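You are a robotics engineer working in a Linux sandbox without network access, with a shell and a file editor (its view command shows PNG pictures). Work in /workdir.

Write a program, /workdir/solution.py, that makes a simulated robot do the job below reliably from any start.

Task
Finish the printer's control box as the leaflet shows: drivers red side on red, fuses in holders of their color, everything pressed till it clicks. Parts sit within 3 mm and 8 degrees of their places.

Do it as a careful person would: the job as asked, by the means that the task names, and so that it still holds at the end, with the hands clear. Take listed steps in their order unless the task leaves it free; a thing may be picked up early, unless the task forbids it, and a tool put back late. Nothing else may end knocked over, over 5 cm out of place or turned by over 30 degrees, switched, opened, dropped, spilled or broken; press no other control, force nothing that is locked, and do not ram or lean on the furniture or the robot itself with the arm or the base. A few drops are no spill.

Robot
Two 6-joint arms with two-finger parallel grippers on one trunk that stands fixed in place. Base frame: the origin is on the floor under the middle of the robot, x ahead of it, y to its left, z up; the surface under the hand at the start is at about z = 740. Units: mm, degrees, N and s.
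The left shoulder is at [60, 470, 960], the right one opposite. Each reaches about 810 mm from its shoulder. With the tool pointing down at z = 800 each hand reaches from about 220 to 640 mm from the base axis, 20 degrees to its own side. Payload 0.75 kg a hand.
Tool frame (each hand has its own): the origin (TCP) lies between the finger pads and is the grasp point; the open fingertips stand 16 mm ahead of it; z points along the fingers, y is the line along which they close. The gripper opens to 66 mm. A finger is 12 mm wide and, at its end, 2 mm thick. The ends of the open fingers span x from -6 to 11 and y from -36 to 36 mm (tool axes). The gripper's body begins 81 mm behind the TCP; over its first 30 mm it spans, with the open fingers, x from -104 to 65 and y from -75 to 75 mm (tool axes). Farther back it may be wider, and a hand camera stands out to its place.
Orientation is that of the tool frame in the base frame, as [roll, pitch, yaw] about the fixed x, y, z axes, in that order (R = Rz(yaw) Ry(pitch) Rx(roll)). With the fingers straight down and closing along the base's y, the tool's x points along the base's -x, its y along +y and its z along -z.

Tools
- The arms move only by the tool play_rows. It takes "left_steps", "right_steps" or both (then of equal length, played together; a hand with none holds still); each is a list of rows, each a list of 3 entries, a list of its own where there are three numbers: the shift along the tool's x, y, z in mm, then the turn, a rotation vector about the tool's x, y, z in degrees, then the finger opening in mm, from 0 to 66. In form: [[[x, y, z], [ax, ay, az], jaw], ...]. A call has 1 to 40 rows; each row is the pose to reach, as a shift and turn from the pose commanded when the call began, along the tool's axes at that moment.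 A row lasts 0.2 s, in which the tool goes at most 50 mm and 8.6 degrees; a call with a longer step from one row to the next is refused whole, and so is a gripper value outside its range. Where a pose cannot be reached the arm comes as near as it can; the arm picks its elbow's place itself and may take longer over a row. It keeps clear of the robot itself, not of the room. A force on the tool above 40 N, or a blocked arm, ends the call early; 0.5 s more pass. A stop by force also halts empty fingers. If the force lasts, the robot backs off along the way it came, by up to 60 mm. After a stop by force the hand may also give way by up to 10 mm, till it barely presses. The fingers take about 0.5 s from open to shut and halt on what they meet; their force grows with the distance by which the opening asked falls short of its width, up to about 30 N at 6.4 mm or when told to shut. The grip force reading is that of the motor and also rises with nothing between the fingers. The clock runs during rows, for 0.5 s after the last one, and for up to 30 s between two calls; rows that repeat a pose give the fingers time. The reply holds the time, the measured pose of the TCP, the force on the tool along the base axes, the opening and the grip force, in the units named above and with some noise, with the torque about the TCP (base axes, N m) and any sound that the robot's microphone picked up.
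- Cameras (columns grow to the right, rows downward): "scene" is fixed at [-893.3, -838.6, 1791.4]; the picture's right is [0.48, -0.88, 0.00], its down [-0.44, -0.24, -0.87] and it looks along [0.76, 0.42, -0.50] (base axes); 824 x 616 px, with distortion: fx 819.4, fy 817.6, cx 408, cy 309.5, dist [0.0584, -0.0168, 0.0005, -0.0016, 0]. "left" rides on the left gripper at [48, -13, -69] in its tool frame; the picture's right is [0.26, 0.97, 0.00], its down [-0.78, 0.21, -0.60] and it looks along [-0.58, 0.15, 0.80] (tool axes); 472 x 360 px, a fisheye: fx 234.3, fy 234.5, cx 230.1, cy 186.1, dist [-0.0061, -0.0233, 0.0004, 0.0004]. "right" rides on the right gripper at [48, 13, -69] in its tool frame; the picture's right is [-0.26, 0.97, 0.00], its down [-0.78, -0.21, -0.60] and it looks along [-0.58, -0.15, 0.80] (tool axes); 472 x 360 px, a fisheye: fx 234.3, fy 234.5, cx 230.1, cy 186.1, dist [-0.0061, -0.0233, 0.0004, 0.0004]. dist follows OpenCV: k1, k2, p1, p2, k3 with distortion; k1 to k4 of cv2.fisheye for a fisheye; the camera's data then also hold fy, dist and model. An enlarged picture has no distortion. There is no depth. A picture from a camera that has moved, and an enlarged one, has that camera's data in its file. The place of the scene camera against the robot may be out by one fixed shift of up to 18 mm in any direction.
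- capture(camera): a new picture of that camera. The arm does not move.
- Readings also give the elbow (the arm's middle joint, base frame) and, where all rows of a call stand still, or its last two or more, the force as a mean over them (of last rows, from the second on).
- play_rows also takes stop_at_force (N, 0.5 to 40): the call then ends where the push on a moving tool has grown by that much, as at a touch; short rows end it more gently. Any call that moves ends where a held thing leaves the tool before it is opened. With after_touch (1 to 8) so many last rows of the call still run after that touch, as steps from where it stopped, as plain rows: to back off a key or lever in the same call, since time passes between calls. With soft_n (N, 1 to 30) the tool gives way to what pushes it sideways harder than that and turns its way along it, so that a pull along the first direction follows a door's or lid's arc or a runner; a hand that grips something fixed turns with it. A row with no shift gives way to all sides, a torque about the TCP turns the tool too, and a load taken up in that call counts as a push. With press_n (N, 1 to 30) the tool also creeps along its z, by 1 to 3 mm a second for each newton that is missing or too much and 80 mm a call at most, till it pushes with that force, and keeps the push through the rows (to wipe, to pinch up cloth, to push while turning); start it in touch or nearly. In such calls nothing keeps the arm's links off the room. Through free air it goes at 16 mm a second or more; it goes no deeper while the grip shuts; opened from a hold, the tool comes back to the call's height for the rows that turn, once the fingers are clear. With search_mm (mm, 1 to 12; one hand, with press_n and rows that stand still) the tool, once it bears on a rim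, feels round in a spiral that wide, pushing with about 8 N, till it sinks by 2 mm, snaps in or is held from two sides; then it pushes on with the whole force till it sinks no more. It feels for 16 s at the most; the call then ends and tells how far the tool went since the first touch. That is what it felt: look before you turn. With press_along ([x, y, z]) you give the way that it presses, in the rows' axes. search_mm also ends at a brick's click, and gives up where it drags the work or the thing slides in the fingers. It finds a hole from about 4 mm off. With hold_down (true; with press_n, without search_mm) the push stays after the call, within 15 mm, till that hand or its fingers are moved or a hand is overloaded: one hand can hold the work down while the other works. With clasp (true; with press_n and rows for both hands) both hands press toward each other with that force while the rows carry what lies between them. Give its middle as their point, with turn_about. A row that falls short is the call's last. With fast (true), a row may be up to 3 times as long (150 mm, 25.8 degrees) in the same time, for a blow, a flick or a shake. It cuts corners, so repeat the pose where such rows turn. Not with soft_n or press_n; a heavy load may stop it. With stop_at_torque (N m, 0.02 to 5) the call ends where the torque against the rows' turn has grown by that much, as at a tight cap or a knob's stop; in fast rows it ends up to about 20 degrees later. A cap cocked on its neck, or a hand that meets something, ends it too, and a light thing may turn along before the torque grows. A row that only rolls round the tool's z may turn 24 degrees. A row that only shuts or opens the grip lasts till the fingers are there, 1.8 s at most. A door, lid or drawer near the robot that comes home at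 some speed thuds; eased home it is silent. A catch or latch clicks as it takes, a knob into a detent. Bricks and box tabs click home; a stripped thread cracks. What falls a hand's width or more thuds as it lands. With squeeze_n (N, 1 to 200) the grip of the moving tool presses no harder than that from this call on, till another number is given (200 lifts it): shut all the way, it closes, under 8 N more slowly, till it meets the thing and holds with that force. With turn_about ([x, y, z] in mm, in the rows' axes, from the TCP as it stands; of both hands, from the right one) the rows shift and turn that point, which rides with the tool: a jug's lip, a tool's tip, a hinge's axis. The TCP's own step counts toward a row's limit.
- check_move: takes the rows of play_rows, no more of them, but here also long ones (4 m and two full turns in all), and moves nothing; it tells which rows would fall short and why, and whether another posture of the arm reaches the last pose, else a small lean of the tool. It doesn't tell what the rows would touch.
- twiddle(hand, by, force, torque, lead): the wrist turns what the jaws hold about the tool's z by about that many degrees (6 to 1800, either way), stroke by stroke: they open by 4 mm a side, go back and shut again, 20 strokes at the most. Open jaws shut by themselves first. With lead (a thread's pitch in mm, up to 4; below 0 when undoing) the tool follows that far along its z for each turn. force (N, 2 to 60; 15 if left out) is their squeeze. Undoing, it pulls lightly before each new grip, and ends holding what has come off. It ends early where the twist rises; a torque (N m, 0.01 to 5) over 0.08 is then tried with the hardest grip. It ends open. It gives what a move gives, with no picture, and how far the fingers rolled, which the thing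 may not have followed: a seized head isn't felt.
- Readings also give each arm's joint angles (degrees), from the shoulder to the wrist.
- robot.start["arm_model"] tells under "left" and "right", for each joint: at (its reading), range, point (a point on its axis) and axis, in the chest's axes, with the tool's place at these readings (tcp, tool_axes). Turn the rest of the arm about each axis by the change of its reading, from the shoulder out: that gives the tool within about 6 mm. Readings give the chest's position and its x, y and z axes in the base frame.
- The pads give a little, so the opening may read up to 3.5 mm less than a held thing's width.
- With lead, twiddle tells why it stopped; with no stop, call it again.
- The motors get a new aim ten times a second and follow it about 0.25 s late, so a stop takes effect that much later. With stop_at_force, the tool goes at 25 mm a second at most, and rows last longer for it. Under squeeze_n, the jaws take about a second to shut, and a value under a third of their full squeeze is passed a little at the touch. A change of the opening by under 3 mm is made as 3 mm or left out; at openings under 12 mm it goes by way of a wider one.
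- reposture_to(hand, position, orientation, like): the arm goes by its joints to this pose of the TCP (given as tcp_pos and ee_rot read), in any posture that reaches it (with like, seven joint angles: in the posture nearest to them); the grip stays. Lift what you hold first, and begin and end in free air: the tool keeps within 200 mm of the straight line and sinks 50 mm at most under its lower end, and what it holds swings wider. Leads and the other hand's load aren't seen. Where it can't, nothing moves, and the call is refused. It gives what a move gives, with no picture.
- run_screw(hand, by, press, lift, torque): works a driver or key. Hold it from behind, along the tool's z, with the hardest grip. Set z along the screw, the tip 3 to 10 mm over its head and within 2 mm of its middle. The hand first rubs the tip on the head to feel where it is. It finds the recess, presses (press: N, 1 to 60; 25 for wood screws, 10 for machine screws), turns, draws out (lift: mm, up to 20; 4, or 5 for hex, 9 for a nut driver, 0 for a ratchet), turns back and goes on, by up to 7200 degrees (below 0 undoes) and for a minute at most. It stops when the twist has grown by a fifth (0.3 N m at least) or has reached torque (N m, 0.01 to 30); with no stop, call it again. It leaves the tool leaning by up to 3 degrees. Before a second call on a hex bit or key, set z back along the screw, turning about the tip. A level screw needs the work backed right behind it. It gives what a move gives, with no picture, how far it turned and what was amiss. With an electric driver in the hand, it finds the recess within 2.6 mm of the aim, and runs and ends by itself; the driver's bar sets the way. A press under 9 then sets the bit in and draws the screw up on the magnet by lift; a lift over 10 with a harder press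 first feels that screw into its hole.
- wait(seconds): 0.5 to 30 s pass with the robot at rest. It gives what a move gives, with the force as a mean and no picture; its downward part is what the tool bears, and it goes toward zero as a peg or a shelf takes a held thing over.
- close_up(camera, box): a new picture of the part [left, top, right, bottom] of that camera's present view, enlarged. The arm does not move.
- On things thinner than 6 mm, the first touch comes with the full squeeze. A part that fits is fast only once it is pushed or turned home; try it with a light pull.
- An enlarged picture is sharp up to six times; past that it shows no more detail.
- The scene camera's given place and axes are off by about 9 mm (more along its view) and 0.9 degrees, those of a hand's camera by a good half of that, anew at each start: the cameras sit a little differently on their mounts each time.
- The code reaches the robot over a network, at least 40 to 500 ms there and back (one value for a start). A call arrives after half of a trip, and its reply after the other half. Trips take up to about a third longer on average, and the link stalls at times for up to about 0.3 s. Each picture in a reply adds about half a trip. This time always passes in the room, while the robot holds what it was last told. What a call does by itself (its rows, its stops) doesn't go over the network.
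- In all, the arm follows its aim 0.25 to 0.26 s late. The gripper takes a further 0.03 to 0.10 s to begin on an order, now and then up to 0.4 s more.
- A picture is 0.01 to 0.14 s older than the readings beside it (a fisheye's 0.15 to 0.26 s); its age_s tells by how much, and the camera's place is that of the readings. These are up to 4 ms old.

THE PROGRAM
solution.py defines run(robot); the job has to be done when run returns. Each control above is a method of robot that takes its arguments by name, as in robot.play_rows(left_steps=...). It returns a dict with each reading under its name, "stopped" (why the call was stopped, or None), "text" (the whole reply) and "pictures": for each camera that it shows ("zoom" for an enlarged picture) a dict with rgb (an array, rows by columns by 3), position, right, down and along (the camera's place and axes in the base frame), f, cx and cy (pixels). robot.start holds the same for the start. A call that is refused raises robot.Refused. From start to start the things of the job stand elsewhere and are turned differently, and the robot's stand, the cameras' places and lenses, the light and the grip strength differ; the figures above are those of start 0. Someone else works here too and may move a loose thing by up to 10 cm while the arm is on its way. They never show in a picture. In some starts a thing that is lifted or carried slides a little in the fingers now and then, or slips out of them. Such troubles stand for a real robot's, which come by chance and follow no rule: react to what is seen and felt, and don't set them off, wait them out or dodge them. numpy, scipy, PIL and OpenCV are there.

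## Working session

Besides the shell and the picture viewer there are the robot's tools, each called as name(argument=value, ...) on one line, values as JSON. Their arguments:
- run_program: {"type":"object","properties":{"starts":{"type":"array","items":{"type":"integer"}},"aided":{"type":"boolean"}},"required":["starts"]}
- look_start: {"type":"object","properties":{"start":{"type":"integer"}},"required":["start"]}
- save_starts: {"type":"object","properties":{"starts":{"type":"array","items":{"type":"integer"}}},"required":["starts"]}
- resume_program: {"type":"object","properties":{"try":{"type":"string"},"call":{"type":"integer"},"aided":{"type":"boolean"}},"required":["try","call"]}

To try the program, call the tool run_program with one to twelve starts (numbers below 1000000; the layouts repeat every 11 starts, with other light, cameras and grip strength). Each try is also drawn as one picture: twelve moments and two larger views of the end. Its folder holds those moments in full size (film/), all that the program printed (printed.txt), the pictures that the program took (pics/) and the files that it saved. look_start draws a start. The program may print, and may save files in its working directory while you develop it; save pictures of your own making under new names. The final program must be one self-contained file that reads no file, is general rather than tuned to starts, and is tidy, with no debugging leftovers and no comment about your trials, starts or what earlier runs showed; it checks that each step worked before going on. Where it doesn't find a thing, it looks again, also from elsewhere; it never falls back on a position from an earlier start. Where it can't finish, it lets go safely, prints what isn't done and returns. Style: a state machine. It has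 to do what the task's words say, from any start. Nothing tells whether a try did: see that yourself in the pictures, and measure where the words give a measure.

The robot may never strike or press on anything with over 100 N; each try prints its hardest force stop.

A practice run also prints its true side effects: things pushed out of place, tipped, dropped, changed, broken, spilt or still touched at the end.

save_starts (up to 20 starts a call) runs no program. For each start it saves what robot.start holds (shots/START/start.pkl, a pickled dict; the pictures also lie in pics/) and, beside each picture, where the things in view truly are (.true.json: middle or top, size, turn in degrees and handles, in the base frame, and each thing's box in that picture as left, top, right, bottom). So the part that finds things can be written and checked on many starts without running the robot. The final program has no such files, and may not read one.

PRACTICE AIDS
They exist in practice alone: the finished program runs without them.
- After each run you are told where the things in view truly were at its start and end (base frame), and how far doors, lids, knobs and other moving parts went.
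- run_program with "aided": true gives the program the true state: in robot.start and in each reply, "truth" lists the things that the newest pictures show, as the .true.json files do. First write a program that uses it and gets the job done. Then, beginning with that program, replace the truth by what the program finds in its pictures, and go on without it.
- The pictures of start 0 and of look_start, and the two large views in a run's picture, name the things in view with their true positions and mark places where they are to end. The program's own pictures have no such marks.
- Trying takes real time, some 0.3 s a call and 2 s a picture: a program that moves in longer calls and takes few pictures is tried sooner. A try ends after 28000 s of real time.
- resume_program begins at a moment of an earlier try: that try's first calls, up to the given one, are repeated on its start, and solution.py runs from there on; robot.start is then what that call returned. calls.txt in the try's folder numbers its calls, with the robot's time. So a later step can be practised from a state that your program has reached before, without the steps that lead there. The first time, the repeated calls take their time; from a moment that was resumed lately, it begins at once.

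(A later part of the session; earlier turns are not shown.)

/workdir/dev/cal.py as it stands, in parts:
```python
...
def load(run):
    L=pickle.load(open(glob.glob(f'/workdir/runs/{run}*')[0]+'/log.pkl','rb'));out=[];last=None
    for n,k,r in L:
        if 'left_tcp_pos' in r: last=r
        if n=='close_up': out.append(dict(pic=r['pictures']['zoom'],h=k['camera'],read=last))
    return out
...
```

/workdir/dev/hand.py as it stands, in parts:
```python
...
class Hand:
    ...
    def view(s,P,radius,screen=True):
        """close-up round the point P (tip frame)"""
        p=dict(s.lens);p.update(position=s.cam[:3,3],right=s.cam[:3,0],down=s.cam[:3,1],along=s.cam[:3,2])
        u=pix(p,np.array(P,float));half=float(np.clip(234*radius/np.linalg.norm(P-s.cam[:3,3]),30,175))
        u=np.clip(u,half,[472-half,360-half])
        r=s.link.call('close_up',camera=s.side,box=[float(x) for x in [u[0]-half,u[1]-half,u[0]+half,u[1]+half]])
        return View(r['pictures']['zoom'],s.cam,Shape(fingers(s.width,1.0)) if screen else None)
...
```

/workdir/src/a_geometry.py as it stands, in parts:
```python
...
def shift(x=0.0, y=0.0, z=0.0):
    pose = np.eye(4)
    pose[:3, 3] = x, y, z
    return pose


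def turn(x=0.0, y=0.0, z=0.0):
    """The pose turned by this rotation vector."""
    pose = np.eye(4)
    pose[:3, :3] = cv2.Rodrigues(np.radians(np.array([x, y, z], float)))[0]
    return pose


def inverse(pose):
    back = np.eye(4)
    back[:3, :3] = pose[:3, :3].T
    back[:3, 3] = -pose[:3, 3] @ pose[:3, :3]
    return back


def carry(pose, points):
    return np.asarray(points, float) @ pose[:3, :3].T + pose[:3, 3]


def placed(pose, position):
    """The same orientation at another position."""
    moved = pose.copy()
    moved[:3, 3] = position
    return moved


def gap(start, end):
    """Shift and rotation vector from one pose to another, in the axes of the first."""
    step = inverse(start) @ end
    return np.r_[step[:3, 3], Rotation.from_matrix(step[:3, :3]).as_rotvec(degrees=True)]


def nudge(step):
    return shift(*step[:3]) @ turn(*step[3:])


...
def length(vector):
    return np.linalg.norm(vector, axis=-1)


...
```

```bash
cd /workdir/src; cat > b_shapes.py <<'E'
# ---------------------------------------------------------------------------------------------
# Solid models
# ---------------------------------------------------------------------------------------------

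TABLE = 740.0

# Each paint as (log brightness, red - green, yellow - blue), and how far each of these strays.
PAINTS = {
    "red": ((-0.5, 1.15, 0.68), (0.45, 0.28, 0.16)),
    "yellow": ((0.05, 0.2, 0.92), (0.4, 0.09, 0.17)),
    "gold": ((-0.45, 0.27, 0.52), (0.45, 0.18, 0.25)),
    "orange": ((0.0, 0.64, 0.78), (0.3, 0.13, 0.13)),
    "green": ((-0.72, -0.6, 0.12), (0.33, 0.23, 0.09)),
    "teal": ((-0.25, -0.63, -0.36), (0.4, 0.11, 0.09)),
    "navy": ((-0.75, -0.29, -0.55), (0.25, 0.1, 0.18)),
    "white": ((0.35, 0.02, 0.05), (0.35, 0.06, 0.09)),
    "grey": ((-0.1, -0.01, 0.01), (0.55, 0.07, 0.1)),
    "black": ((-1.35, 0.0, 0.01), (0.42, 0.1, 0.12)),
    "table": ((-0.15, -0.19, -0.25), (0.45, 0.07, 0.1)),
    "any": ((-0.1, 0.0, 0.0), (0.62, 0.6, 0.6)),
    "hidden": ((0.0, 0.0, 0.0), (9.0, 9.0, 9.0)),
}
PAINT = {name: index for index, name in enumerate(PAINTS)}
TONE, STRAY = (np.array([paint[i] for paint in PAINTS.values()], np.float32) for i in (0, 1))


def contrast_signs():
    """For each pair of paints, which way each colour channel surely steps between them."""
    level = np.exp(TONE[:, :1])
    mean = level * np.c_[np.ones(len(TONE)), TONE[:, 1:]]
    stray = np.hypot(mean * STRAY[:, :1], level * STRAY * [0, 1, 1])
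    step = mean[:, None] - mean[None]
    return np.sign(step) * (np.abs(step) > np.hypot(stray[:, None], stray[None]))


CONTRAST = contrast_signs()


class Shape:
    """A body made of convex solids, each given as (lower and upper ring of corners, paint)."""

    def __init__(self, solids):
        normals, offsets, first, paints, edges, beside, smooth = [], [], [], [], [], [], []
        for (low, high), paint in solids:
            count, base = len(low), len(normals)
            after = (np.arange(count) + 1) % count
            caps = [np.cross(ring, ring[after]).sum(0) for ring in (low, high)]
            normal = np.r_[np.cross(high[after] - low, high - low[after]), caps]
            centre = np.r_[(low + high + low[after] + high[after]) / 4, [low.mean(0), high.mean(0)]]
            outward = np.sign((normal * (centre - centre[-2:].mean(0))).sum(1))
            normal *= (outward / length(normal))[:, None]
            first.append(base)
            normals += list(normal)
            offsets += list((normal * centre).sum(1))
            paints += [PAINT[paint]] * (count + 2)
            for i in range(count):
                edges += [(low[i], low[after[i]]), (high[i], high[after[i]]), (low[i], high[i])]
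                beside += [(base + i, base + j) for j in (count, count + 1, (i - 1) % count)]
                smooth += [False, False, count > 8]
        self.normal, self.offset, self.first, self.paint = map(np.array, (normals, offsets, first, paints))
        self.edges, self.beside, self.smooth = map(np.array, (edges, beside, smooth))
        self.solid = np.repeat(np.arange(len(first)), np.diff(first + [len(normals)]))
        self.corners = self.edges[:, 0]
        self.middle = (self.corners.min(0) + self.corners.max(0)) / 2
        self.radius = length(self.corners - self.middle).max()

    def cast(self, pose, eye, rays):
        """For unit rays from the eye: how far each goes till it meets the shape, and which face."""
        eye, rays = carry(inverse(pose), eye), rays @ pose[:3, :3]
        depth, face = np.full(len(rays), np.inf), np.zeros(len(rays), int)
        near = np.flatnonzero(length(np.cross(rays, self.middle - eye)) < self.radius)
        for batch in np.array_split(near, 1 + len(near) // 2000) if len(near) else ():
            slope = (rays[batch] @ self.normal.T).astype(np.float32)
            slope[slope == 0] = 1e-9
            reach = (self.offset - self.normal @ eye).astype(np.float32) / slope
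            enter = np.where(slope < 0, reach, -np.inf)
            inside = np.maximum.reduceat(enter, self.first, 1)
            outside = np.minimum.reduceat(np.where(slope > 0, reach, np.inf), self.first, 1)
            inside[(inside > outside) | (inside < 0)] = np.inf
            depth[batch] = inside.min(1)
            face[batch] = np.where(self.solid == inside.argmin(1)[:, None], enter, -np.inf).argmax(1)
        return depth, face

    def resting(self, attitude):
        """The pose with this orientation that rests on the table, its middle over the origin."""
        x, y, _ = carry(attitude, self.middle)
        return shift(-x, -y, TABLE - carry(attitude, self.corners)[:, 2].min()) @ attitude


def cast(scene, eye, rays, ground="table"):
    """Distance to, and paint of, what each ray meets first in a list of (shape, pose)."""
    depth, paint = np.full(len(rays), np.inf), np.full(len(rays), PAINT[ground])
    for shape, pose in scene:
        reach, face = shape.cast(pose, eye, rays)
        nearer = reach < depth
        depth[nearer], paint[nearer] = reach[nearer], shape.paint[face[nearer]]
    return depth, paint


def block(x, y, width, depth, heights, paint):
    ring = np.array([(-1, -1), (1, -1), (1, 1), (-1, 1)]) * (width / 2, depth / 2) + (x, y)
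    return np.array([np.c_[ring, [z] * 4] for z in heights], float), paint


def drum(x, y, radii, heights, paint, sides=24):
    angle = np.arange(sides) * 2 * np.pi / sides
    rings = [np.c_[x + r * np.cos(angle), y + r * np.sin(angle), [z] * sides] for r, z in zip(radii, heights)]
    return np.array(rings), paint


def fingers(opening, pad=0.0, paint="black"):
    """Both fingers in the hand's frame, whose origin lies between their very ends."""
    def ring(side, x, y, z):
        x, y = (x[0] - pad, x[1] + pad), side * (opening / 2 + np.array([y[0] - pad, y[1] + pad]))
        return [(x[0], y[0], z), (x[1], y[0], z), (x[1], y[1], z), (x[0], y[1], z)]

    solids = []
    for side in (1, -1):
        tip = [ring(side, (-19.6, 12.8), (4.0, 19.4), -40), ring(side, (-5, 5), (-0.1, 1.6), pad)]
        root = [ring(side, (-40, 22), (3, 32), -76), ring(side, (-21, 14), (3, 21), -38)]
        solids += [(np.array(tip, float), paint), (np.array(root, float), "hidden")]
    return Shape(solids)


# The box, its origin on the table under its middle. Each part's own origin lies where it seats.
DRIVER_SEATS = [(x, 22, 55.24) for x in (-63, -35, -7, 21)]
FUSE_SEATS = {"red": (47, 22, 55.73), "yellow": (69, 22, 55.73)}
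COVER_SEAT = (0, 0, 41)
SHAFT, SHAFT_TOP = (60, -31), 88
BOARD_TOP = 47

# What stands on the board, as the arguments of block().
FITTINGS = [
    *((x + side, y, 4.15, 22.3, (BOARD_TOP, z), paint)
      for x, y, z in DRIVER_SEATS for side, paint in ((-6.35, "red"), (6.35, "black"))),
    *((x, 49.3, 12.3, 5.7, (BOARD_TOP, 51.5), "white") for x, _, _ in DRIVER_SEATS),
    *((x, y, 8.8, 22.76, (BOARD_TOP, z), paint) for paint, (x, y, z) in FUSE_SEATS.items()),
    (-33, -31, 53.6, 23.6, (BOARD_TOP, 56.6), "black"),
    (20, -32, 16, 16, (BOARD_TOP, 48.5), "black"),
    (*SHAFT, 11, 11, (BOARD_TOP, 54), "grey"),
]
BOX = Shape([
    block(0, 0, 172, 112, (0, 38), "any"),
    block(0, 0, 186, 126, (38, 41), "grey"),
    block(0, 0, 172.4, 113, (41, 46.9), "grey"),
    block(0, 0, 168, 108, (46, BOARD_TOP), "green"),
    block(-33, -31, 46.4, 16.2, (56, 56.7), "navy"),
    drum(*SHAFT, (3, 3), (54, SHAFT_TOP), "grey", 12),
    *(block(*fitting) for fitting in FITTINGS),
])
COVER = Shape([
    block(0, 0, 186, 126, (0, 38), "teal"),
    block(0, 3, 70, 30, (38, 56), "teal"),
    block(-33, -31, 48, 19, (37, 38.1), "grey"),
    drum(*SHAFT, (4.5, 4.5), (37, 38.1), "black", 16),
    *(block(7 * i, 3, 2.5, 18, (55, 56.1), "black") for i in range(-4, 5)),
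])
DRIVER = Shape([
    *(block(x, 0, 2.5, 20.3, z, paint)
      for x, paint in ((-6.35, "red"), (6.35, "black")) for z in ((0, 2.5), (4.1, 4.5))),
    block(0, 0, 15.2, 20.4, (2.5, 4.1), "white"),
    block(0, 0, 9, 14, (4.65, 6), "grey"),
    block(0, 0, 8, 13.9, (6, 17.05), "black"),
    *(block(x, 0, 1, 14, (6, 17.1), "grey") for x in (-4, -2, 0, 2, 4)),
    *(block(x, (i - 3.5) * 2.54, 0.6, 0.6, (-5.5, 0), "gold") for x in (-6.35, 6.35) for i in range(8)),
])
FUSES = {
    paint: Shape([
        block(0, 0, 4.9, 18.4, (0, 10.7), paint),
        block(0, 0, 5.9, 19.1, (10.7, 12.6), paint),
        *(block(0, y, 0.65, 5.4, (-6.6, 0), "grey") for y in (-4.8, 4.8)),
    ])
    for paint in FUSE_SEATS
}
KNOB = Shape([drum(0, 0, (12.5, 12.2), (0, 17), "orange"), drum(0, 0, (12.2, 11.3), (17, 18), "orange")])


E
cat > c_vision.py <<'E'
# ---------------------------------------------------------------------------------------------
# Seeing: finding a model in a picture by its colours, and fitting it to the edges
# ---------------------------------------------------------------------------------------------


def unit(vector):
    return vector / length(vector)[..., None]


def project(lens, points):
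    """Pixels of points that are given in the camera's axes."""
    across = length(points[..., :2])[..., None] + 1e-9
    if lens.get("model") == "fisheye":
        angle = np.arctan2(across, points[..., 2:])
        radius = angle * np.polyval([*lens["dist"][::-1], 1], angle ** 2)
    else:
        radius = across / np.maximum(points[..., 2:], 1e-3)
    focal = lens["f"], lens.get("fy", lens["f"])
    return points[..., :2] / across * radius * focal + (lens["cx"] - 0.5, lens["cy"] - 0.5)


class View:
    """A picture, the pose of its camera, and the (shape, pose) pairs that may hide things in it."""

    def __init__(self, picture, camera, screens=()):
        self.lens, self.camera, self.screens = picture, camera, list(screens)
        channels = np.array([[1 / 3, 1, 0.5], [1 / 3, -1, 0.5], [1 / 3, 0, -1]], np.float32)
        self.colour = cv2.GaussianBlur(picture["rgb"].astype(np.float32), (0, 0), 0.8) @ channels

    @property
    def eye(self):
        return self.camera[:3, 3]

    def move(self, change):
        """Correct the place of the camera, and of the screens with it."""
        self.camera = change @ self.camera
        self.screens = [(shape, change @ pose) for shape, pose in self.screens]

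    def pixels(self, points):
        return project(self.lens, carry(inverse(self.camera), points))

    def shows(self, pixels):
        inside = ((pixels > 4) & (pixels < np.array(self.colour.shape[1::-1]) - 5)).all(-1)
        if self.lens.get("model") == "fisheye":
            inside &= length(pixels - (self.lens["cx"], self.lens["cy"])) < self.lens["f"] * 0.97
        return inside

    def sample(self, pixels, blur=0.0):
        colour = cv2.GaussianBlur(self.colour, (0, 0), blur) if blur > 0.7 else self.colour
        return cv2.remap(colour, pixels.astype(np.float32), None, cv2.INTER_LINEAR, None, cv2.BORDER_REPLICATE)

    def evidence(self, grid, scene):
        """For each paint, from -1 to 1: how much better than the known scene it explains each point."""
        pixels = self.pixels(grid)
        colour = self.sample(pixels, 0.35 * np.median(length(np.diff(pixels, axis=1))))
        level = colour[..., :1] + 15
        tone = np.concatenate([np.log(level / 130), colour[..., 1:] / level], -1)
        misfit = np.stack([0.5 * (((tone - mean) / stray) ** 2).sum(-1) + np.log(stray).sum()
                           for mean, stray in zip(TONE, STRAY)]).clip(max=1.0)
        known = cast(scene + self.screens, self.eye, unit(grid - self.eye).reshape(-1, 3))[1].reshape(grid.shape[:2])
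        ground = np.full(known.shape, np.inf)
        for paint in np.unique(known):
            near = cv2.dilate((known == paint).astype(np.uint8), np.ones((3, 3))) > 0
            ground[near] = np.minimum(ground, misfit[paint])[near]
        clear = self.shows(pixels) & (cv2.dilate((known == PAINT["hidden"]).astype(np.uint8), np.ones((3, 3))) == 0)
        return ((ground - misfit) / 3).clip(-1, 1).astype(np.float32) * clear


class Outline:
    """Points along those edges of a posed shape that a view shows."""

    def __init__(self, shape, pose, view, ground, most):
        front = (shape.normal @ carry(inverse(pose), view.eye) > shape.offset)[shape.beside]
        wanted = np.where(shape.smooth, front[:, 0] != front[:, 1], front.any(1))
        wanted &= shape.paint[shape.beside[:, 0]] != PAINT["hidden"]
        wanted &= (carry(inverse(view.camera) @ pose, shape.edges)[..., 2] > 5).all(1)
        edge = np.flatnonzero(wanted)
        ends = view.pixels(carry(pose, shape.edges[edge]))
        count = np.minimum(length(ends[:, 1] - ends[:, 0]) / 4 + 0.6, 400).astype(int)
        share = (np.arange(count.sum()) - np.repeat(count.cumsum() - count, count) + 0.5) / np.repeat(count, count)
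        edge = np.repeat(edge, count)
        along = shape.edges[edge, 1] - shape.edges[edge, 0]
        points = shape.edges[edge, 0] + along * share[:, None]
        keep = np.flatnonzero(view.shows(view.pixels(carry(pose, points))))
        keep = keep[np.linspace(0, len(keep) - 1, min(len(keep), most)).astype(int)]
        edge, along, points = edge[keep], along[keep] @ pose[:3, :3].T, points[keep]

        world = carry(pose, points)
        depth = length(world - view.eye)
        aside = unit(np.cross(world - view.eye, along)) * (0.8 * depth / view.lens["f"])[:, None]
        tangent = unit(view.pixels(world + 0.01 * unit(along)) - view.pixels(world))
        normal = tangent[:, ::-1] * (1, -1)
        normal *= np.sign(((view.pixels(world + aside) - view.pixels(world)) * normal).sum(1))[:, None]
        rays = unit(np.r_[world + aside, world - aside] - view.eye)
        reach, face = (found.reshape(2, -1) for found in shape.cast(pose, view.eye, rays))
        screened = cast(view.screens, view.eye, rays)[0].reshape(2, -1)
        paint = np.where(np.isfinite(reach), shape.paint[face], PAINT[ground])
        paint[screened < reach] = PAINT["any"]
        same = paint[0] == paint[1]
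        seen = ((shape.solid[face] == shape.solid[shape.beside[edge, 0]]) & np.isfinite(reach)).any(0)
        seen &= (reach.min(0) > depth * (1 - 5 / view.lens["f"]) - 0.25) & (screened > depth).all(0)
        seen &= (paint != PAINT["hidden"]).all(0)
        seen &= ~(same & ((shape.normal[face[0]] * shape.normal[face[1]]).sum(1) > 0.9))
        self.view, self.points, self.normal = view, points[seen], normal[seen]
        self.sign, self.weight = CONTRAST[paint[0], paint[1]][seen], np.where(same, 0.25, 1.0)[seen]

    def match(self, pose, sigma):
        """For each point: how many pixels off the likeliest edge lies, and how good that edge is."""
        reach = int(2.5 * sigma) + 4
        steps = np.arange(-reach, reach + 1)
        line = self.view.pixels(carry(pose, self.points))[:, None] + steps[:, None] * self.normal[:, None]
        aside = self.normal[:, None, ::-1] * (1.5, -1.5)
        colour = sum(self.view.sample(line + aside * i) for i in (-1, 0, 1)) / 3
        slope, sign = (colour[:, 2:] - colour[:, :-2]) * (1, 0.8, 0.8), self.sign[:, None]
        right = np.where(sign == 0, 0.6 * np.abs(slope), np.maximum(slope * sign, 0))
        strength = np.maximum(length(right) - 1.5 * length(np.maximum(-slope * sign, 0)), 0)
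        before, here, after = strength[:, :-2], strength[:, 1:-1], strength[:, 2:]
        peak = (here > before) & (here >= after)
        off = steps[2:-2] + np.where(peak, 0.5 * (before - after) / np.minimum(before - 2 * here + after, -1e-6), 0)
        quality = peak * here ** 2 / (here ** 2 + 81) * np.exp(-0.5 * (off / sigma) ** 2)
        return off[np.arange(len(off)), quality.argmax(1)], quality.max(1)


def fit(shape, pose, views, spread, sigmas=(8, 5, 3, 2, 1.2), ground="table", prior=None, most=600):
    """Move a shape onto the edges in the views. Gives its pose and the share of edges found.

    `spread` tells how far, along and about its own axes, it may lie from `prior`.
    """
    prior = pose if prior is None else prior
    stiffness = np.diag(1.0 / np.square(spread))
    for sigma in sigmas:
        outlines = [Outline(shape, pose, view, ground, most) for view in views]
        outlines = [outline for outline in outlines if len(outline.points)]
        for _ in range(2):
            normal, pull = stiffness.copy(), -stiffness @ gap(prior, pose)
            for outline in outlines:
                off, quality = outline.match(pose, sigma)
                pixels = outline.view.pixels(carry(pose, outline.points + 0.1 * np.eye(4, 3, -1)[:, None]))
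                slope = ((pixels[1:] - pixels[0]) * outline.normal).sum(-1).T / 0.1
                slope = np.c_[slope, np.radians(np.cross(outline.points, slope))]
                weight = outline.weight * quality / (2 * sigma) ** 2
                normal += slope.T @ (slope * weight[:, None])
                pull += slope.T @ (weight * off)
            pose = pose @ nudge(np.linalg.solve(normal, pull))
    found = sum(outline.match(pose, sigmas[-1])[1] @ outline.weight for outline in outlines)
    return pose, found / (sum(outline.weight.sum() for outline in outlines) + 10)


def best_fit(shape, guesses, views, spread, ground="table", prior=None, sigmas=(8, 5, 3, 2, 1.2)):
    """Fit from several first guesses, and polish the one that suits best."""
    tried = [fit(shape, guess, views, spread, sigmas, ground, prior, 250) + (guess,) for guess in guesses]
    pose, _, guess = max(tried, key=lambda one: one[1])
    return fit(shape, pose, views, spread, (2, 1.2, 1.2), ground, guess if prior is None else prior, 1500)


def facing_grid(eye, centre, cell, half):
    """A square grid of points round `centre`, across the line of sight."""
    sight = unit(centre - eye)
    across = unit(np.cross(sight, np.eye(3)[np.abs(sight).argmin()]))
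    steps = np.arange(-half, half + 1) * cell
    return centre + steps[None, :, None] * across + steps[:, None, None] * np.cross(sight, across)


def colour_fit(shape, pose, view, scene):
    """The share of a posed shape, as far as it is in sight, that has the right colours."""
    grid = facing_grid(view.eye, carry(pose, shape.middle), shape.radius / 28, 28)
    evidence, rays = view.evidence(grid, scene).reshape(len(PAINT), -1), unit(grid - view.eye).reshape(-1, 3)
    depth, face = shape.cast(pose, view.eye, rays)
    seen = np.flatnonzero((depth < cast(view.screens, view.eye, rays)[0]) & view.shows(view.pixels(grid)).ravel())
    return evidence[shape.paint[face[seen]], seen].sum() / (len(seen) + 100)


def likely_poses(shape, view, centre, slack, attitudes, scene, count):
    """Try each attitude at all places within `slack` of `centre`; give the poses that suit best."""
    cell, half = shape.radius / 15, 15
    spare = int(slack / cell) + 1
    grid = facing_grid(view.eye, centre, cell, half + spare)
    windows = np.lib.stride_tricks.sliding_window_view(view.evidence(grid, scene), (2 * spare + 1,) * 2, (1, 2))
    rays = unit(grid[spare:-spare, spare:-spare] - view.eye).reshape(-1, 3)
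    found = []
    for attitude in attitudes:
        pose = placed(attitude, centre) @ shift(*-shape.middle)
        depth, face = shape.cast(pose, view.eye, rays)
        hit = np.flatnonzero(np.isfinite(depth))
        score = windows[(shape.paint[face[hit]], *np.divmod(hit, 2 * half + 1))].sum(0)
        row, column = np.unravel_index(score.argmax(), score.shape)
        found.append((score.max(), shift(*grid[row + half, column + half] - centre) @ pose))
    return [pose for _, pose in sorted(found, key=lambda one: -one[0])[:count]]


def onto_table(shape, pose, eye):
    """Slide a pose along the line of sight till it rests on the table."""
    sight = carry(pose, shape.middle) - eye
    return shift(*sight * (TABLE - carry(pose, shape.corners)[:, 2].min()) / sight[2]) @ pose


def recognise(shape, view, guesses, spread, scene):
    """Fit each guess; give the best pose, and from 0 to 1 how well its edges and colours agree."""
    pixel = length(carry(guesses[0], shape.middle) - view.eye) / view.lens["f"]
    sigmas = np.geomspace(max(shape.radius / 12 / pixel, 2), 1.2, 5)
    tried = []
    for guess in guesses:
        pose, edges = fit(shape, guess, [view], spread, sigmas, most=300)
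        tried.append((edges + colour_fit(shape, pose, view, scene), pose, guess))
    _, pose, guess = max(tried, key=lambda one: one[0])
    pose, edges = fit(shape, pose, [view], spread, (2, 1.2, 1.2), prior=guess, most=1500)
    return pose, (edges + colour_fit(shape, pose, view, scene)) / 2


E
cat > /workdir/build.sh <<'E'
#!/bin/bash
# concatenates src into dev/prog.py (importable); with "final" also into solution.py
cd /workdir; cat src/[a-z]_*.py > dev/prog.py
[ "$1" = final ] && cp dev/prog.py solution.py
exit 0
E
chmod +x /workdir/build.sh; /workdir/build.sh; cd /workdir/dev; cat > dbg.py <<'E'
import numpy as np,cv2,pickle,sys,time
import prog as P
np.set_printoptions(precision=2,suppress=True,linewidth=200)
def draw(shape,pose,v,im=None,k=1,ground='table'):
    if im is None: im=cv2.resize((255*(v.lens['rgb']/255.)**.7).astype(np.uint8),None,fx=k,fy=k,interpolation=cv2.INTER_CUBIC)
    o=P.Outline(shape,pose,v,ground,3000)
    if len(o.points):
        d,q=o.match(pose,1.2)
        for a,q in zip(v.pixels(P.carry(pose,o.points)),q): cv2.circle(im,tuple(int(x) for x in np.round(((a+.5)*k-.5)*16)),14,(0,255,0) if q>.3 else (255,0,255),-1,cv2.LINE_AA,4)
    return im
def sheet(ims,cols,size=None,name='/tmp/m.png'):
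    if size: ims=[cv2.resize(i,None,fx=size/max(i.shape[:2]),fy=size/max(i.shape[:2]),interpolation=cv2.INTER_AREA) for i in ims]
    h=max(i.shape[0] for i in ims);w=max(i.shape[1] for i in ims);M=np.zeros((h*((len(ims)+cols-1)//cols),w*cols,3),np.uint8)
    for j,i in enumerate(ims): M[j//cols*h:j//cols*h+i.shape[0],j%cols*w:j%cols*w+i.shape[1]]=i
    cv2.imwrite(name,M[...,::-1])
def brief(M): return '(%.1f %.1f %.1f | %.1f %.1f %.1f)'%(*M[:3,3],*P.Rotation.from_matrix(M[:3,:3]).as_euler('xyz',degrees=True))
E
cat > t1.py <<'E'
from dbg import *
from prog import *
S,Q=pickle.load(open('../data/paint.pkl','rb'));D={}
RESTS={DRIVER:[turn(y=-103.6),turn(y=103.6),turn(x=104),turn(x=-104),turn(),turn(x=180)],KNOB:[turn(),turn(x=180),turn(x=90)]}
for f in FUSES.values(): RESTS[f]=[turn(y=-88),turn(x=180),turn(x=90)]
rng=np.random.default_rng(0);bad=[]
for p in Q[int(sys.argv[1])::2]:
    if p['n'] not in D: D={p['n']:pickle.load(open(f'../data/{p["n"]}.pkl','rb'))}
    e=D[p['n']]['D'][p['i']];nm=p['name'];sh=DRIVER if 'driver' in nm else KNOB if 'knob' in nm else FUSES[nm.split()[0]]
    v=View(e['pic'],p['H']@e['cam'],[(fingers(66,1.5,'hidden'),p['H'])]);W=p['H']@p['X'];t=time.time()
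    c=carry(W,sh.middle)+[*rng.uniform(-8,8,2),0]
    G=likely_poses(sh,v,c,14,[turn(z=a)@r for r in RESTS[sh] for a in range(0,360,12)],[],8);t1=time.time()
    X,sc=recognise(sh,v,[onto_table(sh,g,v.eye) for g in G],(3,3,3,5,5,5),[])
    g=gap(W,X);ed=fit(sh,X,[v],(3,3,3,5,5,5),(1.2,))[1]
    ok=length(g[3:])<8 or sh is KNOB and X[2,2]>.9 or sh in FUSES.values() and length(gap(W@turn(z=180),X)[3:])<8
    if not ok or sc<.6: print(p['n'],nm,'%.2f %.2f (%.2f)'%(sc,ed,p['sc']),g,'%.1f %.1f'%(t1-t,time.time()-t1));bad.append(draw(sh,X,v)[140:330,140:330])
    else: print('%s%.2f/%.2f'%(nm[0],sc,ed-p['sc']),end=' ')
print(t1-t,time.time()-t1)
if bad: sheet(bad,6,300,f'/tmp/m{sys.argv[1]}.png')
E
export OMP_NUM_THREADS=1 OPENBLAS_NUM_THREADS=1; python3 t1.py 0 > /tmp/o0 2>&1 & python3 t1.py 1; wait; cat /tmp/o0
```

```text
s0.75/-0.03 y0.77/0.02 s0.69/-0.01 s0.67/-0.01 s0.67/-0.00 12 menu knob 0.74 0.64 (0.51) [ -0.76   2.48  20.56  66.7  163.84  -6.26] 0.1 0.2
r0.78/0.03 s0.76/0.05 r0.79/0.03 m0.69/0.07 13 menu knob 0.80 0.68 (0.55) [ -1.29   1.    19.75 155.31  85.26   3.46] 0.1 0.2
s0.77/-0.03 y0.79/0.02 r0.85/0.02 s0.82/0.01 s0.74/-0.01 r0.82/0.03 m0.71/0.05 s0.66/0.01 s0.63/-0.00 m0.70/0.03 s0.71/0.01 s0.82/0.01 y0.82/0.02 s0.68/0.02 18 stepper driver 0.81 0.77 (0.70) [-0.35 -1.08  0.03 -1.49  0.42  8.81] 0.3 0.3
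y0.80/0.02 18 menu knob 0.77 0.67 (0.04) [  -6.67   -7.99   16.25 -154.91  -88.77   -7.89] 0.1 0.2
s0.67/-0.01 s0.77/0.02 y0.76/0.03 s0.65/-0.00 s0.78/0.01 r0.76/0.03 20 menu knob 0.80 0.70 (0.46) [   0.55    1.75   20.02  103.54 -144.1     3.66] 0.1 0.2
s0.66/-0.01 y0.75/0.03 s0.73/0.12 0.31044721603393555 0.338733434677124
s0.60/-0.02 r0.77/0.02 s0.76/0.00 11 menu knob 0.79 0.70 (0.50) [ -1.47  -1.66  20.58  44.5  172.19   5.19] 0.1 0.2
s0.77/-0.01 y0.79/0.01 s0.69/-0.01 s0.70/-0.01 s0.68/0.00 y0.82/0.02 s0.84/0.02 s0.70/-0.01 s0.83/0.00 s0.84/-0.03 14 menu knob 0.68 0.54 (0.49) [  -0.82    1.36   20.26 -175.56  -20.93    0.19] 0.1 0.2
s0.73/0.01 s0.77/-0.01 y0.82/0.02 s0.74/-0.01 s0.72/0.00 y0.81/0.02 s0.75/0.00 s0.80/-0.02 r0.84/0.02 m0.70/0.07 s0.79/0.01 r0.83/0.03 s0.62/0.13 s0.71/0.01 s0.70/-0.02 r0.80/0.02 m0.71/0.03 s0.66/-0.05 s0.65/-0.04 y0.81/0.02 s0.75/-0.02 r0.75/0.02 s0.79/0.01 21 menu knob 0.76 0.71 (0.46) [   1.83   -0.78   20.5   -15.07 -176.99   -0.82] 0.1 0.2
0.052668094635009766 0.16935515403747559
```

```bash
cd /workdir/dev; cat > t2.py <<'E'
from dbg import *
from prog import *
S,Q=pickle.load(open('../data/paint.pkl','rb'));ims=[];V=[]
for p in Q:
    if 'knob' not in p['name']: continue
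    e=pickle.load(open(f'../data/{p["n"]}.pkl','rb'))['D'][p['i']]
    v=View(e['pic'],p['H']@e['cam']);V.append((v,p['W']));u=v.pixels(carry(p['W'],(0,0,9))).astype(int)
    ims.append(cv2.resize(e['pic']['rgb'][u[1]-75:u[1]+75,u[0]-75:u[0]+75],(300,300),interpolation=cv2.INTER_CUBIC))
sheet(ims,6)
for r0,r1,r2,h in[(12.5,12.2,11.3,17),(12.5,11.5,11,17),(12.5,11,10.5,17),(12.5,11.5,10.5,17),(12.5,10.8,10.6,17.8),(12.5,11.3,11.1,17.8),(12,11.3,11.1,17.8),(12,12,10.8,16.5),(12.5,12.5,11,15)]:
    K=Shape([drum(0,0,(r0,r1),(0,h),'orange'),drum(0,0,(r1,r2),(h,18),'orange')])
    R=[best_fit(K,[shift(x,y)@W for x in(-3,0,3) for y in(-3,0,3)],[v],(5,5,5,1,1,1),prior=W) for v,W in V]
    print(r0,r1,r2,h,np.mean([r[1] for r in R]).round(3),np.median([r[0][2,3]-740 for r in R]).round(1))
E
python3 t2.py
```

```text
12.5 12.2 11.3 17 0.477 -5.2
12.5 11.5 11 17 0.589 -0.7
12.5 11 10.5 17 0.558 2.4
12.5 11.5 10.5 17 0.46 -1.3
12.5 10.8 10.6 17.8 0.479 2.6
12.5 11.3 11.1 17.8 0.529 -0.8
12 11.3 11.1 17.8 0.54 2.1
12 12 10.8 16.5 0.48 0.2
12.5 12.5 11 15 0.461 -0.7
```

View /tmp/m.png

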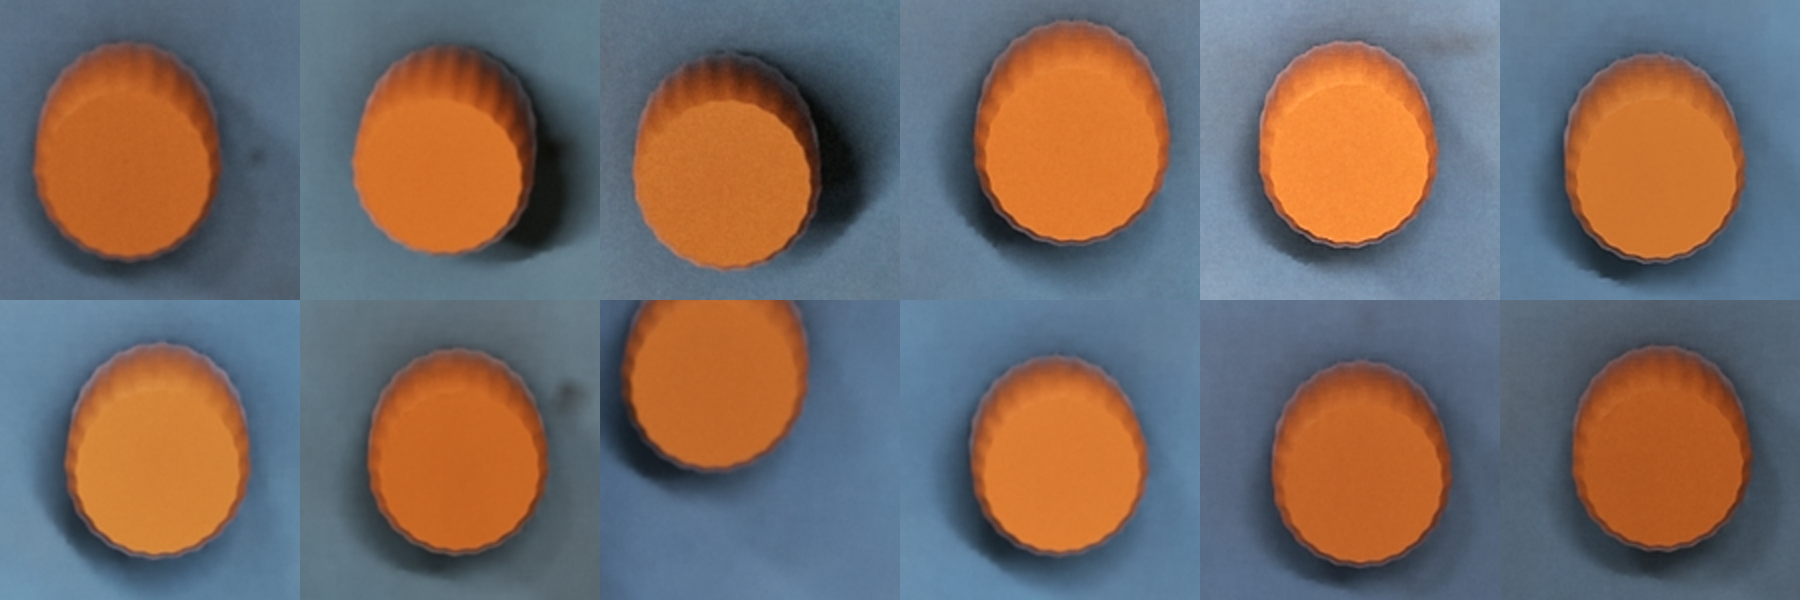

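```bash
cd /workdir/dev; cat > t2.py <<'E'
from dbg import *
from prog import *
import itertools
S,Q=pickle.load(open('../data/paint.pkl','rb'));V=[]
for p in Q:
    if 'knob' not in p['name']: continue
    e=pickle.load(open(f'../data/{p["n"]}.pkl','rb'))['D'][p['i']]
    v=View(e['pic'],p['H']@e['cam']);W=p['W'];K=Shape([drum(0,0,(12.2,12.2),(0,14),'orange'),drum(0,0,(12.2,10.7),(14,18),'orange')])
    X=recognise(K,v,[onto_table(K,g,v.eye) for g in likely_poses(K,v,carry(W,(0,0,9)),15,[turn()],[],1)],(3,3,2,1,1,1),[])[0];V.append((v,X))
out=[]
for r0,r1,h,r2 in itertools.product((11.8,12.2),(11.8,12.2),(11,13,14,15,16),(10,10.4,10.8,11.2)):
    K=Shape([drum(0,0,(r0,r1),(0,h),'orange'),drum(0,0,(r1,r2),(h,18),'orange')])
    R=[fit(K,W,[v],(5,5,5,1,1,1),(3,2,1.2)) for v,W in V]
    out.append((np.mean([r[1] for r in R]).round(3),r0,r1,h,r2,np.median([r[0][2,3]-740 for r in R]).round(1)))
for o in sorted(out)[::-1][:8]: print(*o)
E
python3 t2.py & cat > t3.py <<'E'
from dbg import *
from prog import *
ims=[]
for n,k in((12,1),(16,10),(17,8),(15,2),(17,5),(20,8)):
    d=pickle.load(open(f'../data/{n}.pkl','rb'));E=[e for e in d['D'] if e['kind']=='big'];b=pickle.load(open(f'../data/{n}_big.pkl','rb'))[k];e=E[k]
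    sh=BOX if b['name']=='control box' else COVER;v=View(e['pic'],e['cam']);X,sc=fit(sh,b['X'],[v],(9,9,9,5,5,5),(2,1.2),most=1500);print(sc,b['sc'])
    u=v.pixels(carry(X,sh.corners));a=np.maximum(u.min(0)-8,0).astype(int)*2;c=(u.max(0)+8).astype(int)*2
    ims.append(draw(sh,X,v,k=2)[a[1]:c[1],a[0]:c[0]])
sheet(ims,3,600)
E
python3 t3.py; wait
```

```text
0.615996273045982 0.6127474895503149
0.579329931938031 0.569701957236589
0.7345709657181811 0.728334874870623
0.7863669563052852 0.7822582835312758
0.7803426481731605 0.7857730895986847
0.7204719487256696 0.715551802860993
0.625 11.8 12.2 14 10.8 6.6
0.622 11.8 12.2 13 10.8 6.9
0.62 11.8 12.2 15 11.2 3.8
0.608 11.8 12.2 14 11.2 3.7
0.605 11.8 12.2 13 11.2 3.7
0.604 11.8 12.2 13 10.4 8.9
0.602 11.8 12.2 11 10.8 6.7
0.598 12.2 12.2 15 11.2 0.8
```

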